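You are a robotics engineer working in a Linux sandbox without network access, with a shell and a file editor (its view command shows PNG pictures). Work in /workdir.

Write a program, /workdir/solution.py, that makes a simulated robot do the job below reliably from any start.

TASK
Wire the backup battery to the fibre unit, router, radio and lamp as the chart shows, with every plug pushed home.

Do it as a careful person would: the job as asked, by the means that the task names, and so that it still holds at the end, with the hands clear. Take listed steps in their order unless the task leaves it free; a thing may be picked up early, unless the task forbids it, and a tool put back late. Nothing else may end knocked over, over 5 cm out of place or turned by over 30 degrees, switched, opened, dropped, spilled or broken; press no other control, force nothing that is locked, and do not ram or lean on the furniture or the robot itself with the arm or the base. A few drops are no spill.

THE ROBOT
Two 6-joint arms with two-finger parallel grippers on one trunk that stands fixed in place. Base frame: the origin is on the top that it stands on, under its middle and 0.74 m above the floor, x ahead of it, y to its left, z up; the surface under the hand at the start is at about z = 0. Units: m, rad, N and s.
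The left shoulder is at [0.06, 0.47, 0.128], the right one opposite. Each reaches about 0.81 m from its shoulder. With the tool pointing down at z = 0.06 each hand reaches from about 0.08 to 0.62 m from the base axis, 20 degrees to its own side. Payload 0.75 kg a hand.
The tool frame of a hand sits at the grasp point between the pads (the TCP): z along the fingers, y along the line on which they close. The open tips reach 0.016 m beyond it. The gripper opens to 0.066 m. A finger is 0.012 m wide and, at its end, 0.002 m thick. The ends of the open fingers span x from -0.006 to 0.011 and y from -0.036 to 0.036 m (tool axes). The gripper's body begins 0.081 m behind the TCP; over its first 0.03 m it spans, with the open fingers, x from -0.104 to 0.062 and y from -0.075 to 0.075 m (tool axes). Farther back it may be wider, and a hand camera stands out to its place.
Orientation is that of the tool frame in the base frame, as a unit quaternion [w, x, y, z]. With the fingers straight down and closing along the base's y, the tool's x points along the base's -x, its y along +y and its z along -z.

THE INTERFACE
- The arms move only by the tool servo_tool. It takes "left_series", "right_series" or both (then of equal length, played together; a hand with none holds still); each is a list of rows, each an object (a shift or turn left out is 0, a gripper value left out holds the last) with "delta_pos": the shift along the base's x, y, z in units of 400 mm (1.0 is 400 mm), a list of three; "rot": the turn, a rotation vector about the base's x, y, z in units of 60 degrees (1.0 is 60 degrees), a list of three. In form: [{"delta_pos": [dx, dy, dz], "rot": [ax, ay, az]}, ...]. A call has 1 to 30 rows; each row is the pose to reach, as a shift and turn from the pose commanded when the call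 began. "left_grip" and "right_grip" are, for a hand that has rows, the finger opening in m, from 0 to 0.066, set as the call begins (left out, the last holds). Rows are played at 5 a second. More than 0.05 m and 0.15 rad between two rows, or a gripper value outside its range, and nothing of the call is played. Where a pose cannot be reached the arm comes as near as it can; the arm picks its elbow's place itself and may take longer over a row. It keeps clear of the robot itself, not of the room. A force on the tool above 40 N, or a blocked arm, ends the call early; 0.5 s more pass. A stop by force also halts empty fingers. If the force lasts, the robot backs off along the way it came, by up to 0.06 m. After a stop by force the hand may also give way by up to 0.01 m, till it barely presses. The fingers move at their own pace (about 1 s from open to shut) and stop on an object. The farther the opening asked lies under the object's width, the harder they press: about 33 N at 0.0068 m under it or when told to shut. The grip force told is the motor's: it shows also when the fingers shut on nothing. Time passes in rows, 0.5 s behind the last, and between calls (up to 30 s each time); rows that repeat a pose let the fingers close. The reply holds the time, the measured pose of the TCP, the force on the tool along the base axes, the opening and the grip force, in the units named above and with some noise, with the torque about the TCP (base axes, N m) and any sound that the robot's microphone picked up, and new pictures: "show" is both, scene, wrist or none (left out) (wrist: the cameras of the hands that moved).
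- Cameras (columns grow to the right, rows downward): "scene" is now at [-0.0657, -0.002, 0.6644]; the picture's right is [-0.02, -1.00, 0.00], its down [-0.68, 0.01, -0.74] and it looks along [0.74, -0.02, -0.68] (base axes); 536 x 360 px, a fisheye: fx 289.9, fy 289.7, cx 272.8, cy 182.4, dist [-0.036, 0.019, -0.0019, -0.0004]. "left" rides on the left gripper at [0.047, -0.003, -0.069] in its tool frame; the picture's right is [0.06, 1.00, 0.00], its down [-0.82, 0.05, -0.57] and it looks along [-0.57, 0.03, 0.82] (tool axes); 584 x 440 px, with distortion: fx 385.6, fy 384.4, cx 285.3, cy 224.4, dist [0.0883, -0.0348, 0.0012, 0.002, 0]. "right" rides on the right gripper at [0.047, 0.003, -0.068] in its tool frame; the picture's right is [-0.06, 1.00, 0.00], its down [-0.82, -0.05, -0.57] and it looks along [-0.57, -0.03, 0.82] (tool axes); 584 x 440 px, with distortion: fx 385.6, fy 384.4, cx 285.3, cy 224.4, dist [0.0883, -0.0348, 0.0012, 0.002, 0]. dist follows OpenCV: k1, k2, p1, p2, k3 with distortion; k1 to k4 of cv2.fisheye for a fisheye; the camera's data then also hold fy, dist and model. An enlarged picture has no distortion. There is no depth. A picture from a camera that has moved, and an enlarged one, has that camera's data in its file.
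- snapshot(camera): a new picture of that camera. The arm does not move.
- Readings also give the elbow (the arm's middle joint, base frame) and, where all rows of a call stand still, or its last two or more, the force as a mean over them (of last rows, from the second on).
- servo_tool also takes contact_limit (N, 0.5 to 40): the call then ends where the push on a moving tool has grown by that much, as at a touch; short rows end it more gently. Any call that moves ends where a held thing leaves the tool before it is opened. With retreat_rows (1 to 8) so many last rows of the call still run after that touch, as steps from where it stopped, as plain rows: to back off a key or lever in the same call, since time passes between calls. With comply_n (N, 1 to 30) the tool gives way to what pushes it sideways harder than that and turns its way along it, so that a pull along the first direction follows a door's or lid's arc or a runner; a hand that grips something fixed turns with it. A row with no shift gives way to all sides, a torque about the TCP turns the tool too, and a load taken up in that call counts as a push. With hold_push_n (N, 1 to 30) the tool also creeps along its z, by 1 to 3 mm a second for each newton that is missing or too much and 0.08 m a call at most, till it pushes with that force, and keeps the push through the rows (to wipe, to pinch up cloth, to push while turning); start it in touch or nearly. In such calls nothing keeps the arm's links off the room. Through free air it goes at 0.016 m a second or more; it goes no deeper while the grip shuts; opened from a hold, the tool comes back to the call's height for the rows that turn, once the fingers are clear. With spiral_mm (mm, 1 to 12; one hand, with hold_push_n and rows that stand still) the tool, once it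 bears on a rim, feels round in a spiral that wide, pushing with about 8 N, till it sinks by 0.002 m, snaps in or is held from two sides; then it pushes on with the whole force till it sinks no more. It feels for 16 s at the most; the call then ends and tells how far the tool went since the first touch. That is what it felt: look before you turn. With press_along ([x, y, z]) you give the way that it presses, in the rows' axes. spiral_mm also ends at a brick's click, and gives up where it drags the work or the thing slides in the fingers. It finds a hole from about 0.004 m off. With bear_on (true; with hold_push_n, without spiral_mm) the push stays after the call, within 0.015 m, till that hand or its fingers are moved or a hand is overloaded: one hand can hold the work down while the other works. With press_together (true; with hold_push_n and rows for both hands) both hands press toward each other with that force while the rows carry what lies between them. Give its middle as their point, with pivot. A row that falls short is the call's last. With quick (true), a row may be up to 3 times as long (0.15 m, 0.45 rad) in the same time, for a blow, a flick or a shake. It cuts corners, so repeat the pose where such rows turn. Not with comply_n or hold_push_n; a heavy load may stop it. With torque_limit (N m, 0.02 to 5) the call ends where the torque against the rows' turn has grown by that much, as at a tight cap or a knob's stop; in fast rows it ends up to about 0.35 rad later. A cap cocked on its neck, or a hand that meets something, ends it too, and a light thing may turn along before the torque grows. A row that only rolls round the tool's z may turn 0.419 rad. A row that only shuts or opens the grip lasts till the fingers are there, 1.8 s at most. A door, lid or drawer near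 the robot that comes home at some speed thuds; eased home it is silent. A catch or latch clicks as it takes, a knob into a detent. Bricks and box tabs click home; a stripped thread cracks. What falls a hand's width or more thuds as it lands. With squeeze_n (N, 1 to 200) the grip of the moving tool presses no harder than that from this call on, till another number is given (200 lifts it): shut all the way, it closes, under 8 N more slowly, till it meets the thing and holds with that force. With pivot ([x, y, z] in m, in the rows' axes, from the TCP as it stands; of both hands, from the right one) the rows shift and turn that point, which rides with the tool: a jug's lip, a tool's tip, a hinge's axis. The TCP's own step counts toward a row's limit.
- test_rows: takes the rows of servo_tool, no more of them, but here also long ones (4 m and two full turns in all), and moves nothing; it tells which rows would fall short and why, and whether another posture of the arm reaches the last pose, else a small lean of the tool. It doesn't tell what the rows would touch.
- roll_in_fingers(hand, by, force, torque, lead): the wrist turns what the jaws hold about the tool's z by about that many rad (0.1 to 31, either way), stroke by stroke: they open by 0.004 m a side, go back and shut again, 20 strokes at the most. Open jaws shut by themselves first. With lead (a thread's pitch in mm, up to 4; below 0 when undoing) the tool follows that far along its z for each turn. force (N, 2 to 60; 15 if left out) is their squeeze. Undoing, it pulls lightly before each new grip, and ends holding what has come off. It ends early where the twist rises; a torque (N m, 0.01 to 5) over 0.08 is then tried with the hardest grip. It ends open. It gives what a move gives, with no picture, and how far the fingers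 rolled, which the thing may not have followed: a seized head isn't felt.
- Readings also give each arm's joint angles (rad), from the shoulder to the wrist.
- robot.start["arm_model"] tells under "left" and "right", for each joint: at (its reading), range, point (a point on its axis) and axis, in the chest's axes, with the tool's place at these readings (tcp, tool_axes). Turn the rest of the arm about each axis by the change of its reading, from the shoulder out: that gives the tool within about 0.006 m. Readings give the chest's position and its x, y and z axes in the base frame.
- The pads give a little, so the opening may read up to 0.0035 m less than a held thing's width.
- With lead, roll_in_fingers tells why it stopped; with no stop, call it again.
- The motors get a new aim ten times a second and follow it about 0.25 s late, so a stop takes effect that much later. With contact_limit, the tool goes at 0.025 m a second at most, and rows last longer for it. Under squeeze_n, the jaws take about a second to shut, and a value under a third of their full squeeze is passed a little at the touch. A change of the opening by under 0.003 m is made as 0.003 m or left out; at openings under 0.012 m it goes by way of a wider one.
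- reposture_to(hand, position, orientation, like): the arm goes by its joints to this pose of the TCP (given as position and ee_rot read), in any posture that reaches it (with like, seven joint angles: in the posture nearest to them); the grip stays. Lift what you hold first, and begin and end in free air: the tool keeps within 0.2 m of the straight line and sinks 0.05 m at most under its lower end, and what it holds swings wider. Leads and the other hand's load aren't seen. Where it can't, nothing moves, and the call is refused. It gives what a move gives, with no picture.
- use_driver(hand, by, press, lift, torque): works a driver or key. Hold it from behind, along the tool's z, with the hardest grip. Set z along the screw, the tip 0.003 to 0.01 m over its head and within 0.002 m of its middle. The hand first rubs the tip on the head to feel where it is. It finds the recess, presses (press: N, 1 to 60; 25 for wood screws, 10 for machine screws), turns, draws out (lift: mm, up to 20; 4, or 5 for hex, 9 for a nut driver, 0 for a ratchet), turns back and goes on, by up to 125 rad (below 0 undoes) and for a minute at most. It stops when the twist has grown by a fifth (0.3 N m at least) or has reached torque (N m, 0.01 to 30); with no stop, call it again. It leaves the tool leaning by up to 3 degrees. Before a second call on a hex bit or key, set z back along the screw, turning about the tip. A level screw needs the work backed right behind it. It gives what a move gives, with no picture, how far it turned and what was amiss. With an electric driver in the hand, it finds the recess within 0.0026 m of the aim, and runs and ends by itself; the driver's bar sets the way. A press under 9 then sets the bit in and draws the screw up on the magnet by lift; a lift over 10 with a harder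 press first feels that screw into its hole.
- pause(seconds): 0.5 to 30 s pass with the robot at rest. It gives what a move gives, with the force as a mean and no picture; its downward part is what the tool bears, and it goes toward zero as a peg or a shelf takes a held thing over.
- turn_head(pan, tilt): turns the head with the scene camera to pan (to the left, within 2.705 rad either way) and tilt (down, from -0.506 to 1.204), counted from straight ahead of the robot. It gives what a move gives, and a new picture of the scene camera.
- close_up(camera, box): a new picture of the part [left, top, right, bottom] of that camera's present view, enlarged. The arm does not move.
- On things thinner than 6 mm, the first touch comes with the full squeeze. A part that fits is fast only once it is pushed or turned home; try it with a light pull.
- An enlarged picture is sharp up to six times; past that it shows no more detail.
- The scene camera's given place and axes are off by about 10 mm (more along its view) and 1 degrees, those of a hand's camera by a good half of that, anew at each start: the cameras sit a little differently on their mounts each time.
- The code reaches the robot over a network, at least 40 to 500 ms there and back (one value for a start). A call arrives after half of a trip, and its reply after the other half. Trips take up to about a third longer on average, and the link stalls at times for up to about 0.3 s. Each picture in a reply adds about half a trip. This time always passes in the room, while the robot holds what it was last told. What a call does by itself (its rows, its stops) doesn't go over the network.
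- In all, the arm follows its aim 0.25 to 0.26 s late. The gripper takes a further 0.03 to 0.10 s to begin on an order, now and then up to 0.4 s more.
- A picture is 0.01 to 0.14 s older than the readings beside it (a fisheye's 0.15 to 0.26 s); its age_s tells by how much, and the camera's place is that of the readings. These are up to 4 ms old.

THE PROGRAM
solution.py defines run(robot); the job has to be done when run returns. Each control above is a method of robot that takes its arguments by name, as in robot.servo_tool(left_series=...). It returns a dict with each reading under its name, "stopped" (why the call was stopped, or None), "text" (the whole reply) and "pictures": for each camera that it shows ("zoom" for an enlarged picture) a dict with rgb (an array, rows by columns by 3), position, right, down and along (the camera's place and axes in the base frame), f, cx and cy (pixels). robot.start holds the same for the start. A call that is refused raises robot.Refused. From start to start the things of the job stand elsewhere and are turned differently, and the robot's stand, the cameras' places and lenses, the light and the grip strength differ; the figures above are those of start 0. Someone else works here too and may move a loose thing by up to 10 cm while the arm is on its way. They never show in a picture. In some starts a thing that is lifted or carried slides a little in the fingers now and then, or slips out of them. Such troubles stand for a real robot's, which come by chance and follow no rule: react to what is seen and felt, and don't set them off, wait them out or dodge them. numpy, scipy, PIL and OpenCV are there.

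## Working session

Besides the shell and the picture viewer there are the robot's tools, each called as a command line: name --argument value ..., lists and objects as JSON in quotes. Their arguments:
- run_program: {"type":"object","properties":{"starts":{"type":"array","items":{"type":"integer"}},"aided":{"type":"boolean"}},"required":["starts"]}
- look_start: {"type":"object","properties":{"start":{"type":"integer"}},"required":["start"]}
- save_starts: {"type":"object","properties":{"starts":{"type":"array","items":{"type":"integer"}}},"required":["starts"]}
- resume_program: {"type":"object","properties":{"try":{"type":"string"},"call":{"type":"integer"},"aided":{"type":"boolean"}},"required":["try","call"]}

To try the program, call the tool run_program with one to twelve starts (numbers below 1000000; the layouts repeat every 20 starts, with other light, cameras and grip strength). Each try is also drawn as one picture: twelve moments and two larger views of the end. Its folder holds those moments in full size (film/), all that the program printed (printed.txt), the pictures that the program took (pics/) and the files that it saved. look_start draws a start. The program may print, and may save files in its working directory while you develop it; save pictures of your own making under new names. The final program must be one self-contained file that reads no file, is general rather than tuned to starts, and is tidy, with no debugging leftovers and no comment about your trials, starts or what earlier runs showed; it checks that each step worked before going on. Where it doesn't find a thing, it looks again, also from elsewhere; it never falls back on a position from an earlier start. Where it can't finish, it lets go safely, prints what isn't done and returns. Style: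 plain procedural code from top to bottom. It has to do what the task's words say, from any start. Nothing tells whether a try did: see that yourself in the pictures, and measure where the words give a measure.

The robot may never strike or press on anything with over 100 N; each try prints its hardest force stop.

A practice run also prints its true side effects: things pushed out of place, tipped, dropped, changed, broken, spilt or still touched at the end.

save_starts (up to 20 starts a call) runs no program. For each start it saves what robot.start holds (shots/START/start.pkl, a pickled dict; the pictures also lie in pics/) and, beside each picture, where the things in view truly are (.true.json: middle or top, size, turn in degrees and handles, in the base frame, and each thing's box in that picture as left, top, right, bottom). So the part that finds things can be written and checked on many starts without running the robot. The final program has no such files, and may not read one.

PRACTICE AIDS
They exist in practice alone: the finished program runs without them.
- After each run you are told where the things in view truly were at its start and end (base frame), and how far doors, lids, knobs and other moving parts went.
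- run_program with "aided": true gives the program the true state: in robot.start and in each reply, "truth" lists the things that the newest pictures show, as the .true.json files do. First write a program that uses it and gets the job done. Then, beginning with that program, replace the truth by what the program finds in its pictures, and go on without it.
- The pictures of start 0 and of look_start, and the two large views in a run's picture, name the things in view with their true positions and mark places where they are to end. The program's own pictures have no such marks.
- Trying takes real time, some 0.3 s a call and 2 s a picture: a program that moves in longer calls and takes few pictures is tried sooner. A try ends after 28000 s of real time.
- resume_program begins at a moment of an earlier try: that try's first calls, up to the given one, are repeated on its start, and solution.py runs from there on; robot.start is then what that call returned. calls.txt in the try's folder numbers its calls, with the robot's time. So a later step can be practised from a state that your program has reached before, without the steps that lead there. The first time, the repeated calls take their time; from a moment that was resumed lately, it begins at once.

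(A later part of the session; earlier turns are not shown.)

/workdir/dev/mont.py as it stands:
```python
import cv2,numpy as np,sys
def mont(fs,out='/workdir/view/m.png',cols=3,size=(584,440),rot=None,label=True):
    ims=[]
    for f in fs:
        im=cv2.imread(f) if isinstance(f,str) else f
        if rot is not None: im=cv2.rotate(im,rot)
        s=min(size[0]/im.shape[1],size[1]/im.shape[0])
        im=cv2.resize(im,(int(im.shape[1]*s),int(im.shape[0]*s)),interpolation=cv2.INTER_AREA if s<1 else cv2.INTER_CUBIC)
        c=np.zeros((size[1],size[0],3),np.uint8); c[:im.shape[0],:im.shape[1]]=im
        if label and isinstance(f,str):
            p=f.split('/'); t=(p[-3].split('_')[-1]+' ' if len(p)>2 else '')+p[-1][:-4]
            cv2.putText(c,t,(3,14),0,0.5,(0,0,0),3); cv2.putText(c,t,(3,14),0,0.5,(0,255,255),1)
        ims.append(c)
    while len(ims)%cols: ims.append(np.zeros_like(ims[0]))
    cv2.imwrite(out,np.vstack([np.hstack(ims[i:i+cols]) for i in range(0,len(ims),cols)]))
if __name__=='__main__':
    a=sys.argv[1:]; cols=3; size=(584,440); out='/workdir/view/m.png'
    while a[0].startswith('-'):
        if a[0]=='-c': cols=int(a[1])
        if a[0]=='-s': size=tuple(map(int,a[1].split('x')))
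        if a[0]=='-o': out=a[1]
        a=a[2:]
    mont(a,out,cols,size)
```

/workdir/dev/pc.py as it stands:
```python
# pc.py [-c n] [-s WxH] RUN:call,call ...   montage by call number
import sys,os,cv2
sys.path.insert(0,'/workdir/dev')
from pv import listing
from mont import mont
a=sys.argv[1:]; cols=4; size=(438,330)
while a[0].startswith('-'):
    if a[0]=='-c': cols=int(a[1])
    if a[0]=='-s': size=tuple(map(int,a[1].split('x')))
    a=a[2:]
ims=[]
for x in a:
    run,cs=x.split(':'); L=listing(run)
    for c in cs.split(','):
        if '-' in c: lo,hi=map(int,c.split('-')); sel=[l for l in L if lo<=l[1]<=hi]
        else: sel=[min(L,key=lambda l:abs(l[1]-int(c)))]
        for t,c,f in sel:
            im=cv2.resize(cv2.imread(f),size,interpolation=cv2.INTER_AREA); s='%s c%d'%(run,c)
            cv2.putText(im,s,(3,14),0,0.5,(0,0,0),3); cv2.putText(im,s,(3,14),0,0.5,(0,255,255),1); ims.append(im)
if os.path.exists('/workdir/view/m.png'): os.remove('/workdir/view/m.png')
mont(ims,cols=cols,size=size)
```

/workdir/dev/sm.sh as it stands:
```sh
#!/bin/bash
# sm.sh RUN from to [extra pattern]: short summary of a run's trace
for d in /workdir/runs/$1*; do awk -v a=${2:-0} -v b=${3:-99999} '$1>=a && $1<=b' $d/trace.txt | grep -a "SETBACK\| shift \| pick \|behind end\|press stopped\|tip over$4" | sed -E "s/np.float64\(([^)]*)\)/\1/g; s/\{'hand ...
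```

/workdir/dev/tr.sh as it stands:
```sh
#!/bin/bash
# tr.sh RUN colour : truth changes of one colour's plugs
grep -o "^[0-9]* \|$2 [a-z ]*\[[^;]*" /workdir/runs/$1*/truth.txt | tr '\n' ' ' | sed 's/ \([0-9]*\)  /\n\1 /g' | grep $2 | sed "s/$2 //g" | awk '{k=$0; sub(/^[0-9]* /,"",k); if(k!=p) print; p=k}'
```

```bash
cd /workdir && ls runs | tail -12; bash dev/sm.sh 045*86 0 99999 "\|== connect" | head -150
```

```text
044_start68
044_start69
045_start80
045_start81
045_start82
045_start83
045_start84
045_start85
045_start86
045_start87
045_start88
045_start89
45 shift [0.537 0.327 0.010] 93.28 to [0.412 0.449 0.005] -170 l f0 p0 r0
49 pick white small l f0 p0 r0 [0.536 0.331 0.007] 93.75 0.000 [0 0] [0 0]
64 == connect USB A 129
72 pick white flat l f180 p18 r-8 [0.541 0.086 0.006] -105 -0.005 [0 0] [0 0]
113 press stopped 17 : the arm was blocked; the commanded pose 
119 == connect USB A 195.4
132 press stopped 17 : the arm was blocked; the commanded pose 
132  behind end [7.984 -1.706 -0.266] [-6.2 4.2 -0.5]
136 == connect USB A 222.1
149 press stopped 17 : the arm was blocked; the commanded pose 
149  behind end [9.603 -1.121 1.047] [-5.6 5.1 -0.3]
153 == connect USB A 248.3
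156 == connect radio 249.9
161 shift [0.419 0.448 0.008] 121.8 to [0.457 0.243 0.005] -145 l f0 p0 r0
165 pick white small l f0 p0 r0 [0.418 0.452 0.007] 122 0.000 [0 0] [0 0]
178 == connect radio 291.5
185 pick white small l f180 p26 r0 [0.458 0.247 0.006] -145.2 -0.005 [0 0] [0 0]
225 == connect radio 349.7
233 shift [0.386 0.378 0.009] 96.68 to [0.412 0.529 0.006] -170 l f0 p0 r0
236 pick orange round l f0 p0 r10 [0.385 0.383 0.008] 96.74 0.000 [0 0] [0 0]
251 == connect USB B 396.3
258 pick orange flat l f180 p18 r0 [0.439 0.161 0.006] -94.96 -0.005 [51 19] [15 7]
258 SETBACK the orange plug cannot be taken this way
261 == connect USB B 418
263 shift [0.439 0.161 0.006] -94.96 to [0.397 0.162 0.005] -145 l f0 p0 r0
267 pick orange flat l f0 p0 r0 [0.438 0.159 0.006] -95.66 -0.005 [0 5] [0 5]
280 == connect USB B 460
287 pick orange flat l f180 p18 r0 [0.395 0.162 0.006] -140.1 -0.005 [0 0] [0 0]
300 SETBACK the socket of the USB B is not in sight
304 == connect USB B 500
309 shift [0.406 0.099 0.008] -148.2 to [0.412 0.132 0.005] -120 l f0 p0 r0
313 pick orange flat l f0 p0 r0 [0.405 0.101 0.010] -147 0.008 [29 0] [28 0]
326 == connect USB B 547.6
333 pick orange flat l f180 p18 r0 [0.419 0.142 0.012] -116.5 -0.005 [57 0] [26 0]
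333 SETBACK the orange plug cannot be taken this way
336 == connect USB B 569
338 shift [0.419 0.142 0.012] -116.5 to [0.397 0.162 0.005] -95 l f180 p20 r0
341 pick orange flat l f180 p20 r0 [0.420 0.141 0.013] -116.4 -0.009 [51 0] [31 0]
347 SETBACK the fingers missed the orange plug
350 == connect USB B 593.1
355 shift [0.426 0.128 0.006] -101.3 to [0.397 0.147 0.005] -145 l f0 p0 r0
360 pick orange flat l f0 p0 r0 [0.426 0.132 0.010] -108 -0.005 [55 0] [17 0]
373 == connect USB B 644.3
379 shift [0.399 0.150 0.012] -123.3 to [0.397 0.177 0.005] -120 l f0 p-10 r0
384 pick orange flat l f0 p-10 r0 [0.399 0.155 0.003] -123 -0.005 [0 0] [0 0]
391 tip over [0.402 0.186 0.021] 1 120
398 == connect USB B 703.1
404 shift [0.394 0.165 0.014] 170.6 to [0.397 0.162 0.005] -95 l f0 p0 r-10
408 pick orange flat l f0 p0 r0 [0.394 0.167 0.012] 170.7 -0.005 [0 0] [0 0]
415 tip over [0.485 0.228 0.021] -1 90
422 == connect USB B 755.5
428 shift [0.485 0.240 0.023] 110.4 to [0.397 0.162 0.005] -145 l f0 p0 r0
432 pick orange flat l f0 p0 r0 [0.486 0.245 0.013] 110.3 -0.005 [3 0] [0 0]
439 tip over [0.403 0.170 0.021] 1 120
446 == connect lamp 810.3
452 shift [0.446 0.446 0.011] 111.4 to [0.427 0.375 0.006] -145 l f0 p0 r0
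456 pick orange round l f0 p0 r0 [0.446 0.447 0.008] 112.1 0.000 [0 0] [0 0]
469 == connect lamp 856.9
477 pick orange round l f180 p18 r0 [0.426 0.383 0.006] -132.5 -0.005 [0 0] [0 0]
520 == connect lamp 923.9
531 shift [0.450 -0.288 0.012] -97.93 to [0.412 -0.390 0.006] 170 r f0 p0 r0
535 pick blue round r f0 p0 r0 [0.444 -0.295 0.007] -97.72 0.000 [0 0] [0 0]
550 == connect 12 V 979.1
558 pick blue round r f180 p18 r10 [0.513 -0.034 0.004] 105.6 -0.005 [0 0] [0 0]
598 press stopped 17 : the arm was blocked; the commanded pose
604 == connect 12 V 1045
607 == connect router 1046
612 shift [0.428 -0.388 0.013] -123.8 to [0.427 -0.174 0.006] 145 r f0 p0 r0
616 pick blue round r f0 p0 r0 [0.421 -0.394 0.009] -123.8 0.000 [0 0] [0 0]
629 == connect router 1089
636 pick blue round r f180 p18 r0 [0.429 -0.184 0.003] 144.1 -0.005 [0 0] [0 0]
679 == connect router 1149
687 shift [0.357 -0.160 0.009] -104.9 to [0.412 -0.470 0.006] 170 r f0 p0 r0
690 pick yellow round r f0 p0 r-10 [0.346 -0.169 0.005] -104.5 0.000 [0 0] [0 0]
690 SETBACK the yellow plug cannot be taken this way
695 shift [0.346 -0.169 0.005] -104.5 to [0.412 -0.470 0.006] 170 r f0 p-10 r0
698 pick yellow round r f0 p-10 r-20 [0.347 -0.17 0.005] -105.9 0.008 [0 0] [0 0]
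703 SETBACK the right arm stopped: : the force on the tool passed its limit at 40 N (the readings are from after the stop); t
712 shift [0.355 -0.157 0.010] -104.9 to [0.412 -0.470 0.006] 170 r f0 p-10 r0
715 pick yellow round r f0 p-10 r-10 [0.347 -0.168 0.006] -105.6 -0.009 [0 0] [0 0]
723 SETBACK the right arm stopped: : the force on the tool passed its limit at 40 N (the readings are from after the stop); t
733 shift [0.411 -0.228 0.010] -100.2 to [0.412 -0.470 0.006] 170 r f0 p0 r0
736 pick yellow round r f0 p0 r0 [0.407 -0.238 0.008] -99.75 0.004 [0 0] [0 0]
752 == connect 9 V 1280
760 pick yellow round r f180 p18 r0 [0.511 -0.111 0.003] 93.77 -0.005 [0 0] [0 0]
803 == connect 9 V 1344
806 == connect fibre unit 1346
811 shift [0.435 -0.452 0.012] -117 to [0.427 -0.321 0.006] 145 r f0 p0 r0
815 pick yellow round r f0 p0 r0 [0.429 -0.456 0.009] -116.7 0.000 [0 0] [0 0]
828 == connect fibre unit 1387
836 pick yellow round r f180 p18 r0 [0.430 -0.331 0.005] 132.2 -0.005 [0 0] [0 0]
879 == connect fibre unit 1450
882 == connect fibre unit 1452
885 == connect router 1454
898 press stopped 17 : the force on the tool passed its limit 
898  behind end [10.39 -0.082 0.555] [-0.1 -1.4 0.2]
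902 == connect router 1482
905 == connect 9 V 1483
908 == connect 12 V 1486
911 == connect USB A 1488
917 == connect USB B 1502
922 shift [0.416 0.151 0.013] 156.3 to [0.412 0.102 0.005] -120 l f0 p0 r0
926 pick orange flat l f0 p0 r0 [0.415 0.154 0.011] 156.6 0.000 [0 0] [0 0]
933 tip over [0.472 0.243 0.021] -1 90
940 == connect USB B 1549
946 shift [0.479 0.244 0.016] 119.5 to [0.412 0.102 0.005] -95 l f0 p0 r0
950 pick orange flat l f0 p0 r0 [0.477 0.249 0.014] 119.8 0.000 [0 0] [0 0]
958 SETBACK the left arm stopped: : the held thing left the tool; the commanded pose is now the measured one
961 == connect USB B 1587
967 shift [0.477 0.220 0.019] 115.2 to [0.412 0.102 0.005] -145 l f0 p0 r0
971 pick orange flat l f0 p0 r0 [0.477 0.224 0.019] 115.6 -0.009 [0 3] [0 0]
984 == connect USB B 1634
990 shift [0.408 0.094 0.014] -153.7 to [0.427 0.117 0.005] -120 l f0 p0 r0
994 pick orange flat l f0 p0 r0 [0.408 0.096 0.013] -153.4 0.008 [0 0] [0 0]
1001 tip over [0.432 0.126 0.021] 1 120
1008 == connect USB B 1687
1029 shift [0.438 0.107 0.014] 170.3 to [0.427 0.147 0.005] -95 l f0 p0 r0
1033 pick orange flat l f0 p0 r0 [0.439 0.111 0.010] 170.4 0.008 [0 0] [0 0]
1040 tip over [0.455 0.183 0.021] -1 90
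1047 == connect USB B 1773
1053 shift [0.460 0.194 0.012] 134.2 to [0.412 0.102 0.005] -145 l f0 p0 r0
1057 pick orange flat l f0 p0 r0 [0.460 0.198 0.011] 134.6 0.008 [0 0] [0 0]
1064 tip over [0.444 0.172 0.021] 1 120
1071 == connect USB B 1826
1077 shift [0.453 0.147 0.013] 160.8 to [0.412 0.102 0.005] -120 l f0 p0 r0
1081 pick orange flat l f0 p0 r0 [0.453 0.151 0.011] 161.1 0.008 [0 0] [0 0]
1088 tip over [0.458 0.243 0.021] -1 90
1095 == connect USB B 1881
1101 shift [0.483 0.244 0.015] 107.1 to [0.412 0.102 0.005] -95 l f0 p0 r0
1105 pick orange flat l f0 p0 r0 [0.483 0.246 0.009] 107.6 0.008 [0 0] [0 0]
1112 tip over [0.418 0.110 0.021] 1 120
1119 == connect USB B 1938
1126 pick orange flat l f180 p14 r-24 [0.420 0.094 0.009] 169.8 -0.005 [0 0] [0 0]
1126 SETBACK the orange plug cannot be taken this way
1129 == connect USB B 1961
1131 shift [0.420 0.094 0.009] 169.8 to [0.427 0.117 0.005] -145 l f0 p0 r0
1135 pick orange flat l f0 p0 r0 [0.425 0.093 0.004] 169.7 -0.009 [0 0] [0 0]
1141 SETBACK the fingers missed the orange plug
1145 == connect radio 1991
1149 == connect lamp 1999
1152 == connect fibre unit 2002
1159 == connect router 2017
1162 == connect 9 V 2020
1165 == connect 12 V 2023
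1168 == connect USB A 2025
1175 == connect USB B 2040
1180 shift [0.423 0.091 0.011] 166.7 to [0.412 0.117 0.005] -120 r f0 p30 r-20
1187 pick orange flat r f0 p10 r-20 [0.423 0.099 0.012] 164 0.000 [0 0] [0 0]
1194 tip over [0.414 -0.057 0.021] -1 120
1195 SETBACK the right arm stopped: : the force on the tool passed its limit at 40 N (the readings are from after the stop); 
```

```bash
cd /workdir && python3 dev/pc.py -c 4 045*86:254,257,266,285,286,298,299,300,307,312,331,359 && bash dev/tr.sh 045*86 orange | head -50
```

```text
1  flat [0.444, -0.105, 0.005] y-173 t90 h11 round [0.384, 0.382, 0.006] y7 t90 h13
2 flat [0.444, -0.105, 0.005] y-173 t90 h11 round [0.384, 0.382, 0.006] y7 t90 h13
242 flat [0.444, -0.105, 0.005] y-173 t90 h11 round [0.385, 0.382, 0.006] y7 t90 h13
243 flat [0.444, -0.105, 0.005] y-173 t90 h11 round [0.386, 0.381, 0.043] y7 t90 h14
244 flat [0.438, 0.16, 0.005] y178 t90 h11 round [0.517, 0.629, 0.112] y6 t90 h13
245 flat [0.437, 0.16, 0.005] y179 t90 h11 round [0.517, 0.631, 0.057] y6 t90 h13
246 flat [0.438, 0.162, 0.006] y174 t89 h11 round [0.47, 0.538, 0.033] y99 t89 h14
247 flat [0.438, 0.162, 0.005] y174 t90 h11 round [0.417, 0.529, 0.022] y100 t89 h14
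248 flat [0.438, 0.162, 0.005] y174 t90 h11 round [0.416, 0.529, 0.006] y100 t89 h13
249 flat [0.438, 0.162, 0.005] y174 t90 h11 round [0.416, 0.531, 0.006] y99 t90 h13
272 flat [0.432, 0.163, 0.005] y175 t90 h11 round [0.416, 0.531, 0.006] y99 t90 h13
273 flat [0.438, 0.162, 0.005] y175 t90 h11 round [0.416, 0.531, 0.006] y99 t90 h15
274 flat [0.439, 0.163, 0.038] y175 t90 h9 round [0.416, 0.531, 0.006] y99 t90 h13
275 flat [0.508, 0.236, 0.049] y124 t92 h12 round [0.415, 0.532, 0.006] y99 t90 h16
276 flat [0.396, 0.162, 0.019] y125 t91 h11 round [0.417, 0.533, 0.006] y82 t90 h13
277 flat [0.395, 0.163, 0.005] y125 t91 h11 round [0.417, 0.533, 0.006] y82 t90 h13
278 flat [0.394, 0.164, 0.005] y130 t90 h11 round [0.417, 0.533, 0.006] y82 t90 h13
293 flat [0.395, 0.163, 0.005] y130 t90 h11 round [0.417, 0.533, 0.006] y82 t90 h13
294 flat [0.395, 0.164, 0.042] y130 t90 h11 round [0.417, 0.534, 0.006] y81 t90 h15
296 flat [0.371, 0.105, 0.044] y90 t88 h12 round [0.434, 0.512, 0.006] y32 t90 h15
297 flat [0.371, 0.105, 0.043] y90 t88 h13 round [0.434, 0.512, 0.006] y32 t90 h15
299 flat [0.363, 0.107, 0.041] y90 t89 h10 round [0.433, 0.512, 0.006] y32 t90 h15
301 flat [0.414, 0.106, 0.012] y90 t89 h11 round [0.433, 0.512, 0.006] y33 t90 h13
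302 flat [0.406, 0.105, 0.006] y122 t88 h12 round [0.431, 0.517, 0.006] y35 t90 h13
318 flat [0.404, 0.108, 0.005] y121 t89 h11 round [0.431, 0.517, 0.006] y35 t90 h13
319 flat [0.405, 0.108, 0.005] y123 t90 h11 round [0.431, 0.517, 0.006] y35 t90 h13
320 flat [0.408, 0.108, 0.038] y124 t90 h10 round [0.431, 0.518, 0.006] y36 t90 h15
321 flat [0.491, 0.271, 0.054] y150 t95 h15 round [0.422, 0.532, 0.006] y69 t90 h16
322 flat [0.418, 0.143, 0.018] y150 t94 h14 round [0.423, 0.535, 0.006] y71 t90 h13
323 flat [0.417, 0.142, 0.006] y151 t94 h13 round [0.423, 0.535, 0.006] y71 t90 h13
324 flat [0.419, 0.144, 0.01] y153 t68 h27 round [0.423, 0.535, 0.006] y71 t90 h13
346 flat [0.417, 0.145, 0.01] y154 t73 h26 round [0.423, 0.535, 0.006] y71 t90 h13
347 flat [0.415, 0.138, 0.007] y158 t86 h16 round [0.423, 0.535, 0.006] y71 t90 h13
348 flat [0.425, 0.132, 0.007] y160 t84 h15 round [0.423, 0.535, 0.006] y71 t90 h13
349 flat [0.427, 0.134, 0.01] y161 t68 h27 round [0.423, 0.535, 0.006] y71 t90 h13
366 flat [0.425, 0.135, 0.01] y162 t70 h26 round [0.423, 0.535, 0.006] y71 t90 h13
367 flat [0.428, 0.135, 0.042] y162 t69 h26 round [0.423, 0.536, 0.006] y71 t90 h15
368 flat [0.514, 0.233, 0.051] y125 t91 h11 round [0.423, 0.535, 0.006] y69 t90 h13
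369 flat [0.394, 0.148, 0.02] y126 t90 h11 round [0.422, 0.532, 0.006] y68 t90 h16
370 flat [0.394, 0.148, 0.005] y126 t90 h11 round [0.422, 0.532, 0.007] y69 t89 h17
371 flat [0.398, 0.156, 0.01] y147 t90 h20 round [0.421, 0.532, 0.007] y69 t89 h18
390 flat [0.399, 0.156, 0.01] y-123 t95 h21 round [0.421, 0.531, 0.007] y70 t88 h19
391 flat [0.398, 0.156, 0.047] y-122 t95 h21 round [0.421, 0.531, 0.006] y66 t90 h17
392 flat [0.393, 0.181, 0.125] y-14 t87 h20 round [0.432, 0.5, 0.006] y29 t90 h15
393 flat [0.395, 0.179, 0.145] y-97 t95 h16 round [0.428, 0.491, 0.007] y34 t86 h19
394 flat [0.396, 0.177, 0.039] y-88 t87 h21 round [0.432, 0.492, 0.006] y22 t90 h17
395 flat [0.395, 0.177, 0.016] y-88 t88 h20 round [0.432, 0.491, 0.007] y23 t89 h18
396 flat [0.394, 0.17, 0.011] y71 t86 h23 round [0.431, 0.491, 0.007] y25 t88 h20
397 flat [0.394, 0.17, 0.011] y72 t86 h23 round [0.431, 0.491, 0.007] y24 t88 h19
414 flat [0.393, 0.169, 0.012] y-14 t86 h20 round [0.431, 0.491, 0.007] y24 t88 h19
```

View /workdir/view/m.png

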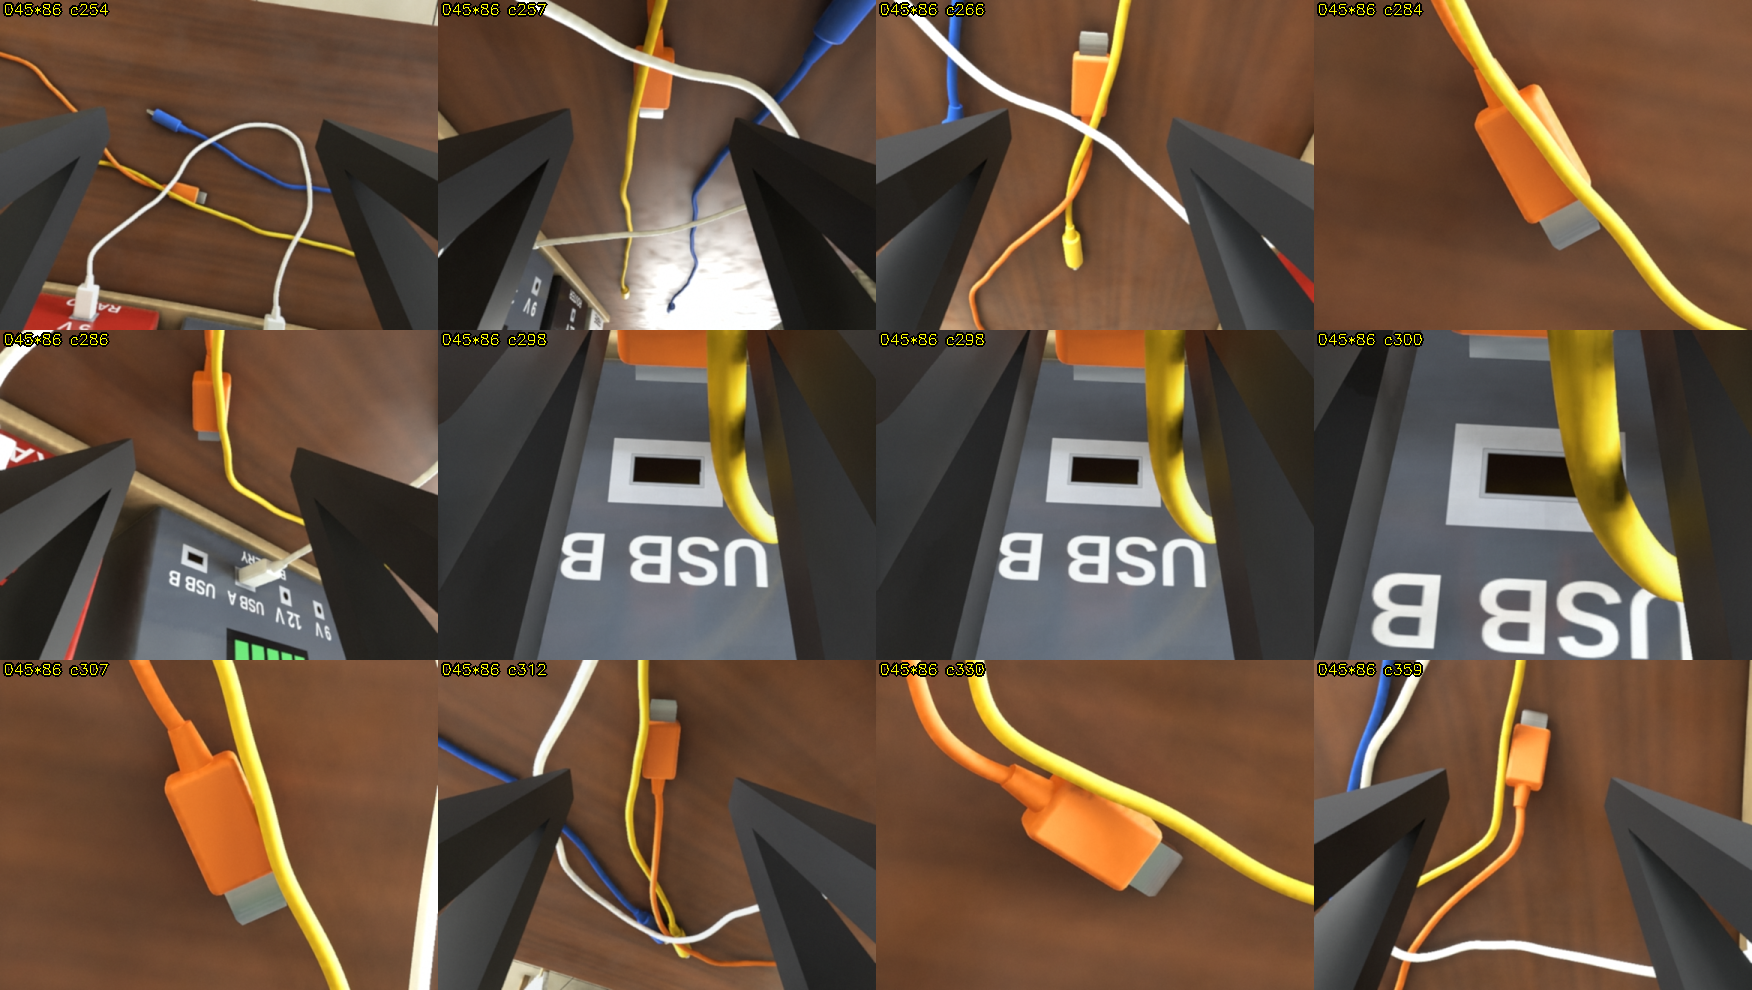

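```bash
cd /workdir && sed -n '/^# How far to the side/,/^def recover/p;/^def lay_ready/,/^def connect/p;/^def run/,$p' src_043/p9_main.py; for r in 042 043 044 045; do for d in runs/${r}_*; do echo "$d t=$(tail -1 $d/trace.txt | cut -d' ' -f2) setb=$(grep -c SETBACK $d/trace.txt) shifts=$(grep -c ' shift ' $d/trace.txt) tips=$(grep -c 'tip over' $d/trace.txt) $(grep -a 'All eight\|Not done' $d/printed.txt | cut -c1-60)"; done; done
```

```text
# How far to the side each device's plug is laid at first.
DRAWS = {'fibre unit': 0.5, 'router': 0.42, 'lamp': 0.5, 'radio': 0.42}


def recover(job):
def lay_ready(job, plug, socket):
    """Lay a plug down before its socket, so that the hand that is to push it in can take it."""
    side = SIDE[socket.stances[0].hand]
    shoulder, wanted = SHOULDER * [1, side, 0], socket.place + 0.11 * X
    if side * plug.place[1] < 0:
        # It lies on the other hand's side, and changes hands in the middle.
        wanted[1] = side * min(side * wanted[1], 0.08)
    spots = free_spots(job, plug, wanted)
    # The lead may draw the plug off its spot, and turn it back; so each time it is turned farther.
    good = [cell for cell in spots if all(pushing_grip(job, lying(plug.kind, cell + 0.03 * unit(cell - shoulder), turned), socket, 0.012)
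                                          for turned in (180, 180 + 22 * side))]
    nearer = sorted(spots[::3], key=lambda cell: np.linalg.norm(cell - shoulder))
    turn_by = wrap(180 + 35 * side - bearing_of(plug.axes)) + 25 * side * (socket.lays % 3)
    socket.lays += 1
    socket.lies = shift_plug(job, plug, good + nearer, turn_by)
    socket.tried = False


def connect(job, socket):
def run(robot):
    job = new_job(robot)
    for hand in HANDS:
        take_command(job, hand, *park_pose(hand))
    undone = list(SOCKETS)
    if attempt(job, survey, tries=2):
        trace_state(job)
        for device in [job.sockets[name] for name in DRAWS]:
            attempt(job, draw_aside, device, tries=3)
            attempt(job, connect, job.sockets[device.mate], tries=10)
        order = [job.sockets[name] for name in ('radio', 'lamp', 'router', 'fibre unit', '9 V', '12 V', 'USB A', 'USB B')]
        # Handling one lead can loosen another, so the last round is one in which nothing had to be touched.
        for _ in range(4):
            job.changes = 0
            undone = [socket.name for socket in order if not attempt(job, connect, socket, tries=10)]
            if not job.changes:
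                break
    for hand in HANDS:
        attempt(job, park, hand, tries=1)
    print('Not done: the plugs of ' + ', '.join(undone) if undone else 'All eight plugs are home.')
runs/042_start20 t=1331 setb=0 shifts=9 tips=0 All eight plugs are home.
runs/042_start21 t=1380 setb=1 shifts=9 tips=0 All eight plugs are home.
runs/042_start22 t=2927 setb=31 shifts=20 tips=2 Not done: the plugs of USB B, USB A, 9 V, 12 V, router, fibr
runs/042_start23 t=2641 setb=33 shifts=13 tips=2 Not done: the plugs of USB B, USB A, 9 V, 12 V, router, fibr
runs/042_start24 t=2638 setb=26 shifts=19 tips=0 Not done: the plugs of USB B, USB A, 9 V, 12 V, router, fibr
runs/042_start25 t=1897 setb=7 shifts=20 tips=0 All eight plugs are home.
runs/042_start26 t=1050 setb=0 shifts=8 tips=0 All eight plugs are home.
runs/042_start27 t=1278 setb=1 shifts=10 tips=0 All eight plugs are home.
runs/042_start28 t=940 setb=0 shifts=7 tips=0 All eight plugs are home.
runs/042_start29 t=2712 setb=19 shifts=21 tips=0 Not done: the plugs of USB B, USB A, 9 V, 12 V, router, fibr
runs/043_start40 t=1599 setb=16 shifts=23 tips=0 All eight plugs are home.
runs/043_start41 t=2056 setb=19 shifts=26 tips=0 All eight plugs are home.
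runs/043_start42 t=2374 setb=22 shifts=30 tips=0 All eight plugs are home.
runs/043_start43 t=1919 setb=6 shifts=17 tips=0 All eight plugs are home.
runs/043_start44 t=2659 setb=20 shifts=24 tips=0 Not done: the plugs of radio, lamp, router, fibre unit, 9 V,
runs/043_start45 t=1483 setb=6 shifts=15 tips=0 All eight plugs are home.
runs/043_start46 t=1147 setb=3 shifts=9 tips=0 All eight plugs are home.
runs/043_start47 t=1258 setb=6 shifts=13 tips=0 All eight plugs are home.
runs/043_start48 t=1089 setb=3 shifts=9 tips=0 All eight plugs are home.
runs/043_start49 t=2197 setb=11 shifts=20 tips=2 All eight plugs are home.
runs/044_start60 t=1691 setb=4 shifts=15 tips=1 All eight plugs are home.
runs/044_start61 t=1068 setb=1 shifts=8 tips=0 All eight plugs are home.
runs/044_start62 t=2669 setb=37 shifts=47 tips=3 Not done: the plugs of fibre unit, router, 9 V, 12 V, USB A,
runs/044_start63 t=1138 setb=1 shifts=9 tips=0 All eight plugs are home.
runs/044_start64 t=1092 setb=1 shifts=9 tips=0 All eight plugs are home.
runs/044_start65 t=1872 setb=2 shifts=11 tips=0 All eight plugs are home.
runs/044_start66 t=1754 setb=5 shifts=18 tips=2 All eight plugs are home.
runs/044_start67 t=1022 setb=1 shifts=8 tips=0 All eight plugs are home.
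runs/044_start68 t=1916 setb=7 shifts=7 tips=0 Not done: the plugs of USB A
runs/044_start69 t=1318 setb=4 shifts=9 tips=1 All eight plugs are home.
runs/045_start80 t=1335 setb=3 shifts=12 tips=1 All eight plugs are home.
runs/045_start81 t=80 setb=2 shifts=0 tips=0 Not done: the plugs of 9 V, 12 V, USB A, USB B, router, fibr
runs/045_start82 t=1666 setb=3 shifts=11 tips=0 All eight plugs are home.
runs/045_start83 t=1326 setb=2 shifts=10 tips=0 All eight plugs are home.
runs/045_start84 t=1136 setb=2 shifts=10 tips=0 All eight plugs are home.
runs/045_start85 t=1316 setb=1 shifts=11 tips=0 All eight plugs are home.
runs/045_start86 t=2626 setb=16 shifts=35 tips=12 Not done: the plugs of fibre unit, router, 9 V, 12 V, USB A,
runs/045_start87 t=1181 setb=0 shifts=8 tips=0 All eight plugs are home.
runs/045_start88 t=1201 setb=3 shifts=9 tips=0 All eight plugs are home.
runs/045_start89 t=2421 setb=15 shifts=11 tips=0 Not done: the plugs of USB B, lamp
```

```bash
cd /workdir && for d in runs/045_*; do echo $d; head -1 $d/truth.txt | tr ';' '\n' | sed 's/^ *[0-9]* //; s/ t90.*//' | tr '\n' ';' ; echo; done
```

```text
runs/045_start80
yellow round [0.478, 0.149, 0.006] y7;yellow round [0.386, -0.333, 0.006] y170;blue round [0.407, 0.242, 0.006] y3;blue round [0.424, -0.248, 0.006] y-162 t89 h15;white flat [0.485, -0.26, 0.005] y173;white small flat [0.548, 0.226, 0.005] y-7;orange flat [0.377, -0.128, 0.005] y148;
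runs/045_start81
yellow round [0.373, 0.361, 0.006] y-2;yellow round [0.352, -0.13, 0.006] y178;blue round [0.458, 0.378, 0.006] y-8;blue round [0.391, -0.109, 0.006] y172;white flat [0.423, -0.055, 0.005] y164;white small flat [0.516, 0.419, 0.005] y-9;orange flat [0.477, -0.303, 0.005] y-179;orange round [0.367, 0.168, 0.006] y20;
runs/045_start82
yellow round [0.445, 0.233, 0.006] y-14;yellow round [0.351, -0.249, 0.006] y171;blue round [0.356, 0.257, 0.006] y7;blue round [0.385, -0.208, 0.006] y152;white flat [0.547, -0.3, 0.005] y177;white small flat [0.573, 0.189, 0.005] y-3;orange flat [0.497, -0.379, 0.005] y180;orange round [0.478, 0.097, 0.006] y-14;
runs/045_start83
yellow round [0.381, 0.202, 0.006] y11;yellow round [0.477, -0.28, 0.007] y-169 t88 h15;blue round [0.504, -0.124, 0.006] y172;white flat [0.428, -0.321, 0.005] y163;white small flat [0.576, 0.135, 0.005] y-22;orange flat [0.468, -0.141, 0.005] y-175;orange round [0.427, 0.348, 0.006] y5;
runs/045_start84
yellow round [0.351, 0.283, 0.006] y-8;yellow round [0.315, -0.199, 0.006] y165;blue round [0.578, 0.229, 0.006] y-31;blue round [0.458, -0.24, 0.006] y174;white flat [0.523, -0.201, 0.005] y165;white small flat [0.531, 0.268, 0.005] y-13;orange flat [0.378, -0.128, 0.006] y-160 t88 h12;orange round [0.324, 0.356, 0.006] y-4;
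runs/045_start85
yellow round [0.427, 0.163, 0.006] y-6;yellow round [0.379, -0.325, 0.006] y175;blue round [0.341, 0.13, 0.006] y-3;blue round [0.441, -0.325, 0.006] y173;white flat [0.498, -0.234, 0.005] y-177;white small flat [0.471, 0.254, 0.005] y3;orange flat [0.332, -0.239, 0.005] y176;orange round [0.361, 0.252, 0.006] y10;
runs/045_start86
yellow round [0.417, 0.222, 0.007] y-1 t88 h15;yellow round [0.364, -0.267, 0.006] y174;blue round [0.494, 0.196, 0.006] y-6;blue round [0.442, -0.293, 0.006] y174;white flat [0.565, -0.159, 0.005] y-176;white small flat [0.536, 0.33, 0.005] y4;orange flat [0.444, -0.105, 0.005] y-173;orange round [0.384, 0.382, 0.006] y7;
runs/045_start87
yellow round [0.376, 0.207, 0.006] y13;yellow round [0.455, -0.279, 0.006] y-171;blue round [0.387, 0.231, 0.006] y31;blue round [0.54, -0.235, 0.006] y-166;white flat [0.559, -0.167, 0.005] y179;white small flat [0.566, 0.323, 0.005] y-1;orange flat [0.496, -0.058, 0.006] y-169 t88 h12;orange round [0.405, 0.426, 0.006] y11;
runs/045_start88
yellow round [0.369, 0.192, 0.006] y-2;yellow round [0.35, -0.3, 0.006] y178;blue round [0.426, 0.153, 0.006] y-4;blue round [0.392, -0.337, 0.006] y176;white flat [0.534, -0.261, 0.005] y-168;white small flat [0.435, 0.216, 0.005] y8;orange flat [0.422, -0.06, 0.005] y155;orange round [0.489, 0.401, 0.006] y9;
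runs/045_start89
yellow round [0.368, 0.166, 0.006] y-2;yellow round [0.348, -0.325, 0.006] y178;blue round [0.433, 0.377, 0.006] y-9;blue round [0.35, -0.107, 0.006] y168 t89 h15;white flat [0.574, -0.139, 0.005] y-151;white small flat [0.393, 0.305, 0.006] y13 t88 h12;orange flat [0.493, -0.27, 0.005] y-174;orange round [0.43, 0.217, 0.006] y12;
```

```bash
cd /workdir && sed -n '/^# How far to the side/,/^def recover/p;/^def run/,$p' src_042/p9_main.py; for r in 044 045; do for d in runs/${r}_*; do echo "== $d"; grep -a SETBACK $d/trace.txt | head -5 | cut -c1-90; done; done
```

```text
# How far to the side each device's plug is laid at first.
DRAWS = {'fibre unit': 0.5, 'router': 0.42, 'lamp': 0.5, 'radio': 0.42}


def recover(job):
def run(robot):
    job = new_job(robot)
    for hand in HANDS:
        take_command(job, hand, *park_pose(hand))
    undone = list(SOCKETS)
    if attempt(job, survey, tries=2):
        trace_state(job)
        for name in DRAWS:
            attempt(job, draw_aside, job.sockets[name], tries=3)
        order = [job.sockets[name] for name in ('USB B', 'USB A', '9 V', '12 V', 'router', 'fibre unit', 'radio', 'lamp')]
        # Handling one lead can loosen another, so the last round is one in which nothing had to be touched.
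        for _ in range(4):
            job.changes = 0
            undone = [socket.name for socket in order if not attempt(job, connect, socket, tries=10)]
            if not job.changes:
                break
    for hand in HANDS:
        attempt(job, park, hand, tries=1)
    print('Not done: the plugs of ' + ', '.join(undone) if undone else 'All eight plugs are home.')
== runs/044_start60
69 154 SETBACK the orange plug cannot be taken this way
104 227 SETBACK the orange plug cannot be taken this way
223 507 SETBACK the orange plug cannot be taken this way
314 660 SETBACK the fingers missed the orange plug
== runs/044_start61
224 375 SETBACK the white plug cannot be taken this way
== runs/044_start62
90 168 SETBACK the orange plug sits badly in the fingers
163 312 SETBACK the orange plug is no longer where it was
213 422 SETBACK there is no room to tip the orange plug over
249 501 SETBACK the orange plug cannot be taken this way
263 529 SETBACK the left arm stopped: stopped in row 7 (left hand): the force on the tool 
== runs/044_start63
231 361 SETBACK the white plug cannot be taken this way
== runs/044_start64
226 375 SETBACK the white plug cannot be taken this way
== runs/044_start65
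79 192 SETBACK the fingers missed the orange plug
494 1009 SETBACK the yellow plug cannot be taken this way
== runs/044_start66
70 152 SETBACK the orange plug cannot be taken this way
79 170 SETBACK the orange plug cannot be taken this way
89 193 SETBACK the orange plug cannot be taken this way
209 455 SETBACK the orange plug sits badly in the fingers
564 1097 SETBACK the yellow plug cannot be taken this way
== runs/044_start67
504 762 SETBACK the socket of the fibre unit is not in sight
== runs/044_start68
70 147 SETBACK the orange plug cannot be taken this way
292 538 SETBACK no loose white plug is in sight
539 911 SETBACK the blue plug cannot be taken this way
750 1263 SETBACK no loose white plug is in sight
843 1462 SETBACK no loose white plug is in sight
== runs/044_start69
261 456 SETBACK no loose white plug is in sight
668 1009 SETBACK the white plug sits badly in the fingers
689 1048 SETBACK the left arm stopped: stopped in row 15 (left hand): the force on the too
727 1122 SETBACK the white plug cannot be taken this way
== runs/045_start80
244 397 SETBACK the orange plug cannot be taken this way
278 471 SETBACK the fingers do not get down beside the orange plug
324 548 SETBACK the orange plug sits badly in the fingers
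== runs/045_start81
19 41 SETBACK the socket of the radio is not in sight
39 80 SETBACK the socket of the radio is not in sight
== runs/045_start82
262 489 SETBACK the orange plug cannot be taken this way
476 850 SETBACK the right arm stopped: stopped in row 15 (right hand): the arm was blocked
902 1596 SETBACK no loose white plug is in sight
== runs/045_start83
74 165 SETBACK the white plug cannot be taken this way
596 1043 SETBACK the yellow plug cannot be taken this way
== runs/045_start84
71 148 SETBACK the white plug cannot be taken this way
87 180 SETBACK the fingers missed the white plug
== runs/045_start85
611 914 SETBACK the yellow plug cannot be taken this way
== runs/045_start86
258 413 SETBACK the orange plug cannot be taken this way
300 492 SETBACK the socket of the USB B is not in sight
333 563 SETBACK the orange plug cannot be taken this way
347 588 SETBACK the fingers missed the orange plug
690 1164 SETBACK the yellow plug cannot be taken this way
== runs/045_start87
== runs/045_start88
73 161 SETBACK the white plug cannot be taken this way
148 284 SETBACK the socket of the USB A is not in sight
538 927 SETBACK the yellow plug cannot be taken this way
== runs/045_start89
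74 153 SETBACK the white plug cannot be taken this way
270 464 SETBACK no loose orange plug is in sight
306 543 SETBACK the orange plug cannot be taken this way
383 721 SETBACK no loose orange plug is in sight
427 816 SETBACK no loose orange plug is in sight
```

```bash
cd /workdir && python3 dev/pc.py -c 6 -s 320x241 044*60:69,223 044*61:224 044*63:231 044*64:226 044*65:494 044*66:70,564 044*68:70,539 045*80:244 045*82:262 045*83:74,596 045*84:71 045*85:611 045*86:258,690 045*88:73,538 045*89:74 044*62:90 044*69:668 044*65:73
```

```text
(no output)
```

View /workdir/view/m.png

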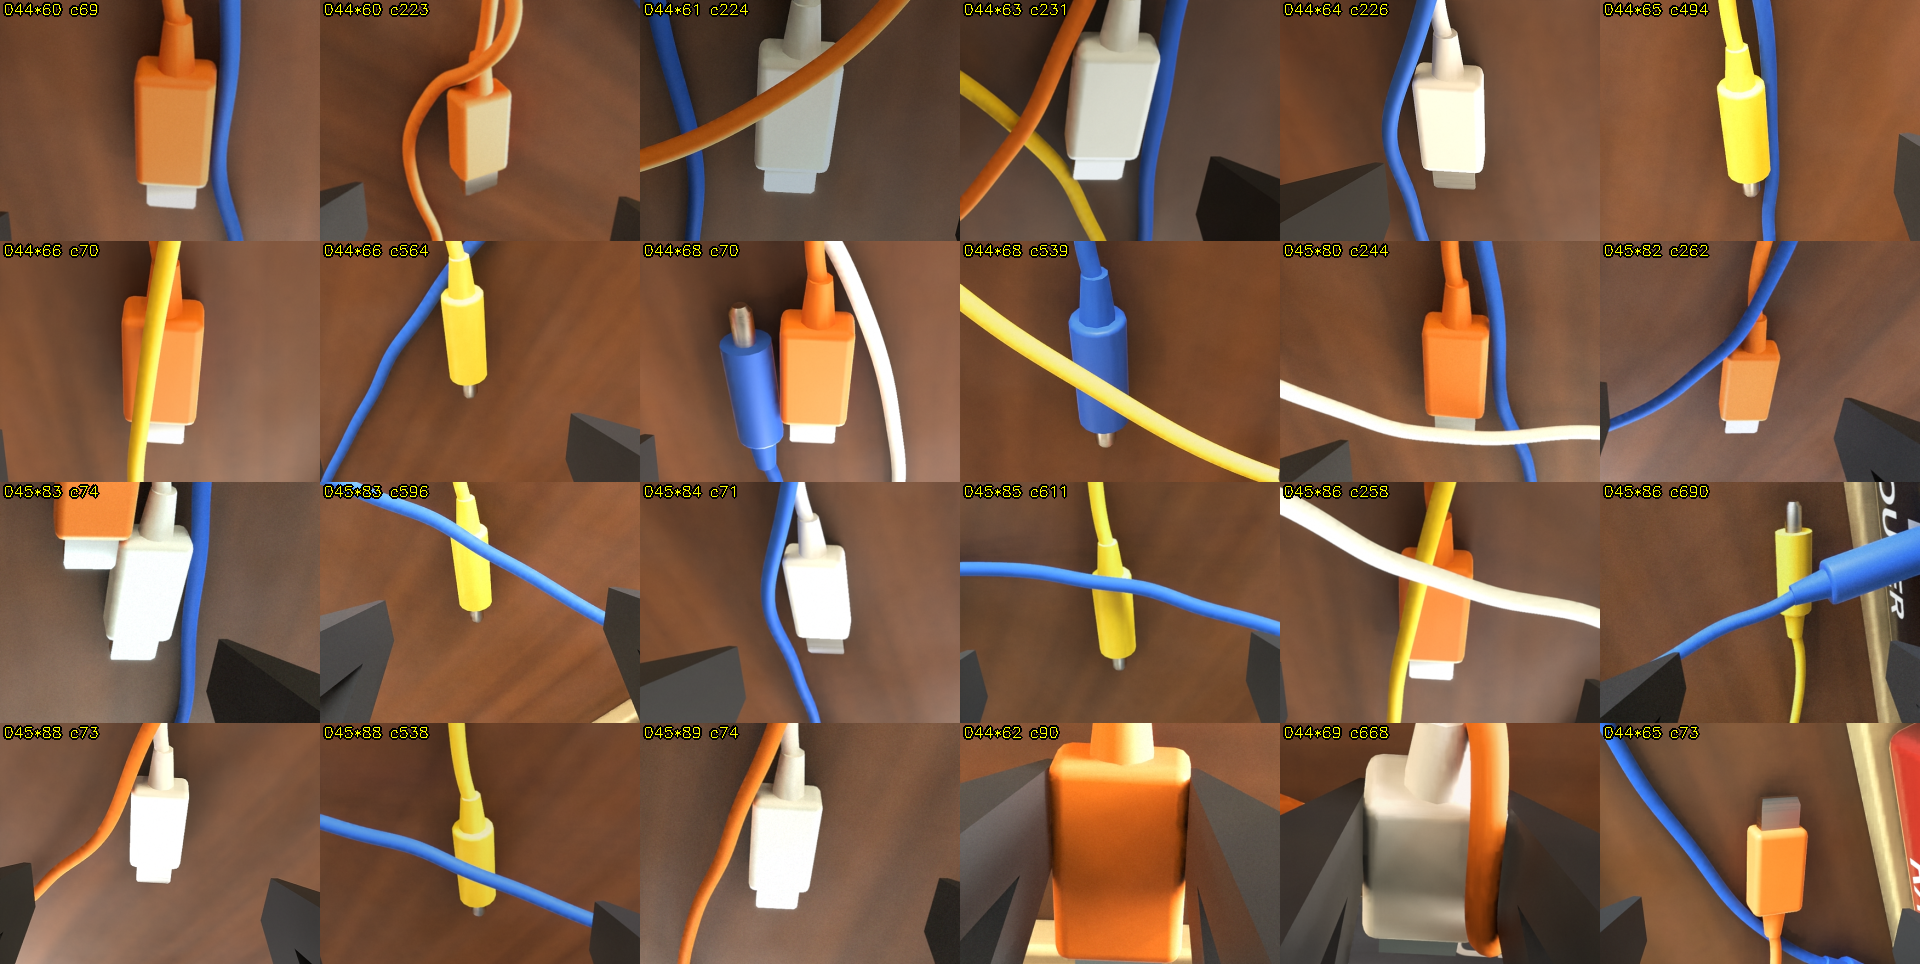

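```bash
cd /workdir && cat dev/driver.py; cat dev/sub.py; for d in runs/04[345]_*; do grep -a -B4 "tip over" $d/trace.txt | grep -a " pick " | awk -v d=$d '{print d,$4,$5}' | sort | uniq -c; done; sed -n 1,12p dev/t53.py; sed -n 1,30p dev/t37.py
```

```text
def run(robot):
    job = new_job(robot)
    for hand in HANDS:
        take_command(job, hand, *park_pose(hand))
    if attempt(job, survey, tries=2):
        trace_state(job)
        for name in DRAWS:
            attempt(job, draw_aside, job.sockets[name], tries=3)
            trace_state(job)
        for across in (0.42, 0.2, 0.0, -0.2, -0.42):
            hand, table = look_down(job, job.board.place[1] + across)
            trace('final look', across)
    for hand in HANDS:
        attempt(job, park, hand, tries=1)
def sub(f,a,b):
    s=open('/workdir/src/'+f).read(); assert s.count(a)==1,(f,a,s.count(a)); open('/workdir/src/'+f,'w').write(s.replace(a,b))
      2 runs/043_start49 white flat
      1 runs/044_start60 orange flat
      3 runs/044_start62 orange flat
      2 runs/044_start66 orange flat
      1 runs/044_start69 white flat
      1 runs/045_start80 orange flat
     12 runs/045_start86 orange flat
exec(open('/workdir/dev/t37.py').read().replace("__main__","x"))
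exec(open('/tmp/p7_draft.py').read())
job,L=setup('044_start62')
cells=[placed([a,c,0.005],job.board.place,job.board.axes) for a in np.arange(0.075,0.23,0.015) for c in np.arange(-0.16,0.17,0.015)]
for y in (-0.2,-0.1,0.0,0.06,0.15,0.25,0.35):
  spots=sorted([c+[0,y-job.board.place[1],0] for c in cells],key=lambda c:np.linalg.norm(c[:2]-[0.42,y]))
  for b in (180,135,-120):
    plug=lying('flat',np.array([0.42,y]),b)
    grips=list(filter(None,[upright_grip(job,plug,h,f,0.0,PITCHES,(0,10,-10,20,-20)) for h in HANDS for f in (0,180)]))
    o=[]
    for slant in (1,-1):
        t0=time.time(); p=plan_tip_over(job,plug,grips,spots,slant)
exec(open('/workdir/dev/off.py').read())
import re,time
def setup(run):
    L={c:f for t,c,f in listing(run)}
    fs=sorted(glob.glob('/workdir/runs/'+run+'/job_*.pkl'),key=lambda f:int(re.findall(r'job_(\d+)',f)[0]))
    d,kw=pickle.load(open(fs[0],'rb')); job=SimpleNamespace(**d)
    return job,L
if __name__=='__main__':
  for s,c,col,kind,hand in [(42,601,'white','small','left'),(42,677,'white','small','left'),(42,1176,'white','small','left'),(43,651,'white','small','left'),(49,578,'white','flat','left'),(43,408,'white','small','left'),(42,124,'blue','round','right'),(40,159,'blue','round','right'),(40,765,'blue','round','right')]:
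    job,L=setup('043_start%d'%s); job.reading[hand+'_opening']=0.05
    v=camera_of(job,hand,pic(L[c])); z=camera_of(job,hand,pic(L[c+1]))
    mid=z.place+z.axes[:,2]*(0.005-z.place[2])/z.axes[2,2]
    t=table_map(job,hand,v,mid,(0.1,0.1)); g=plug_guesses(t,col)
    close_up=lambda *a:z
    print(s,c,[(x.place.round(3),round(bearing_of(x.axes)),round(x.score,2)) for x in g[:2]])
    if not g: continue
    t0=time.time(); recognise_plug(job,hand,g[0],col,[kind]); print('   %.1fs'%(time.time()-t0))
```

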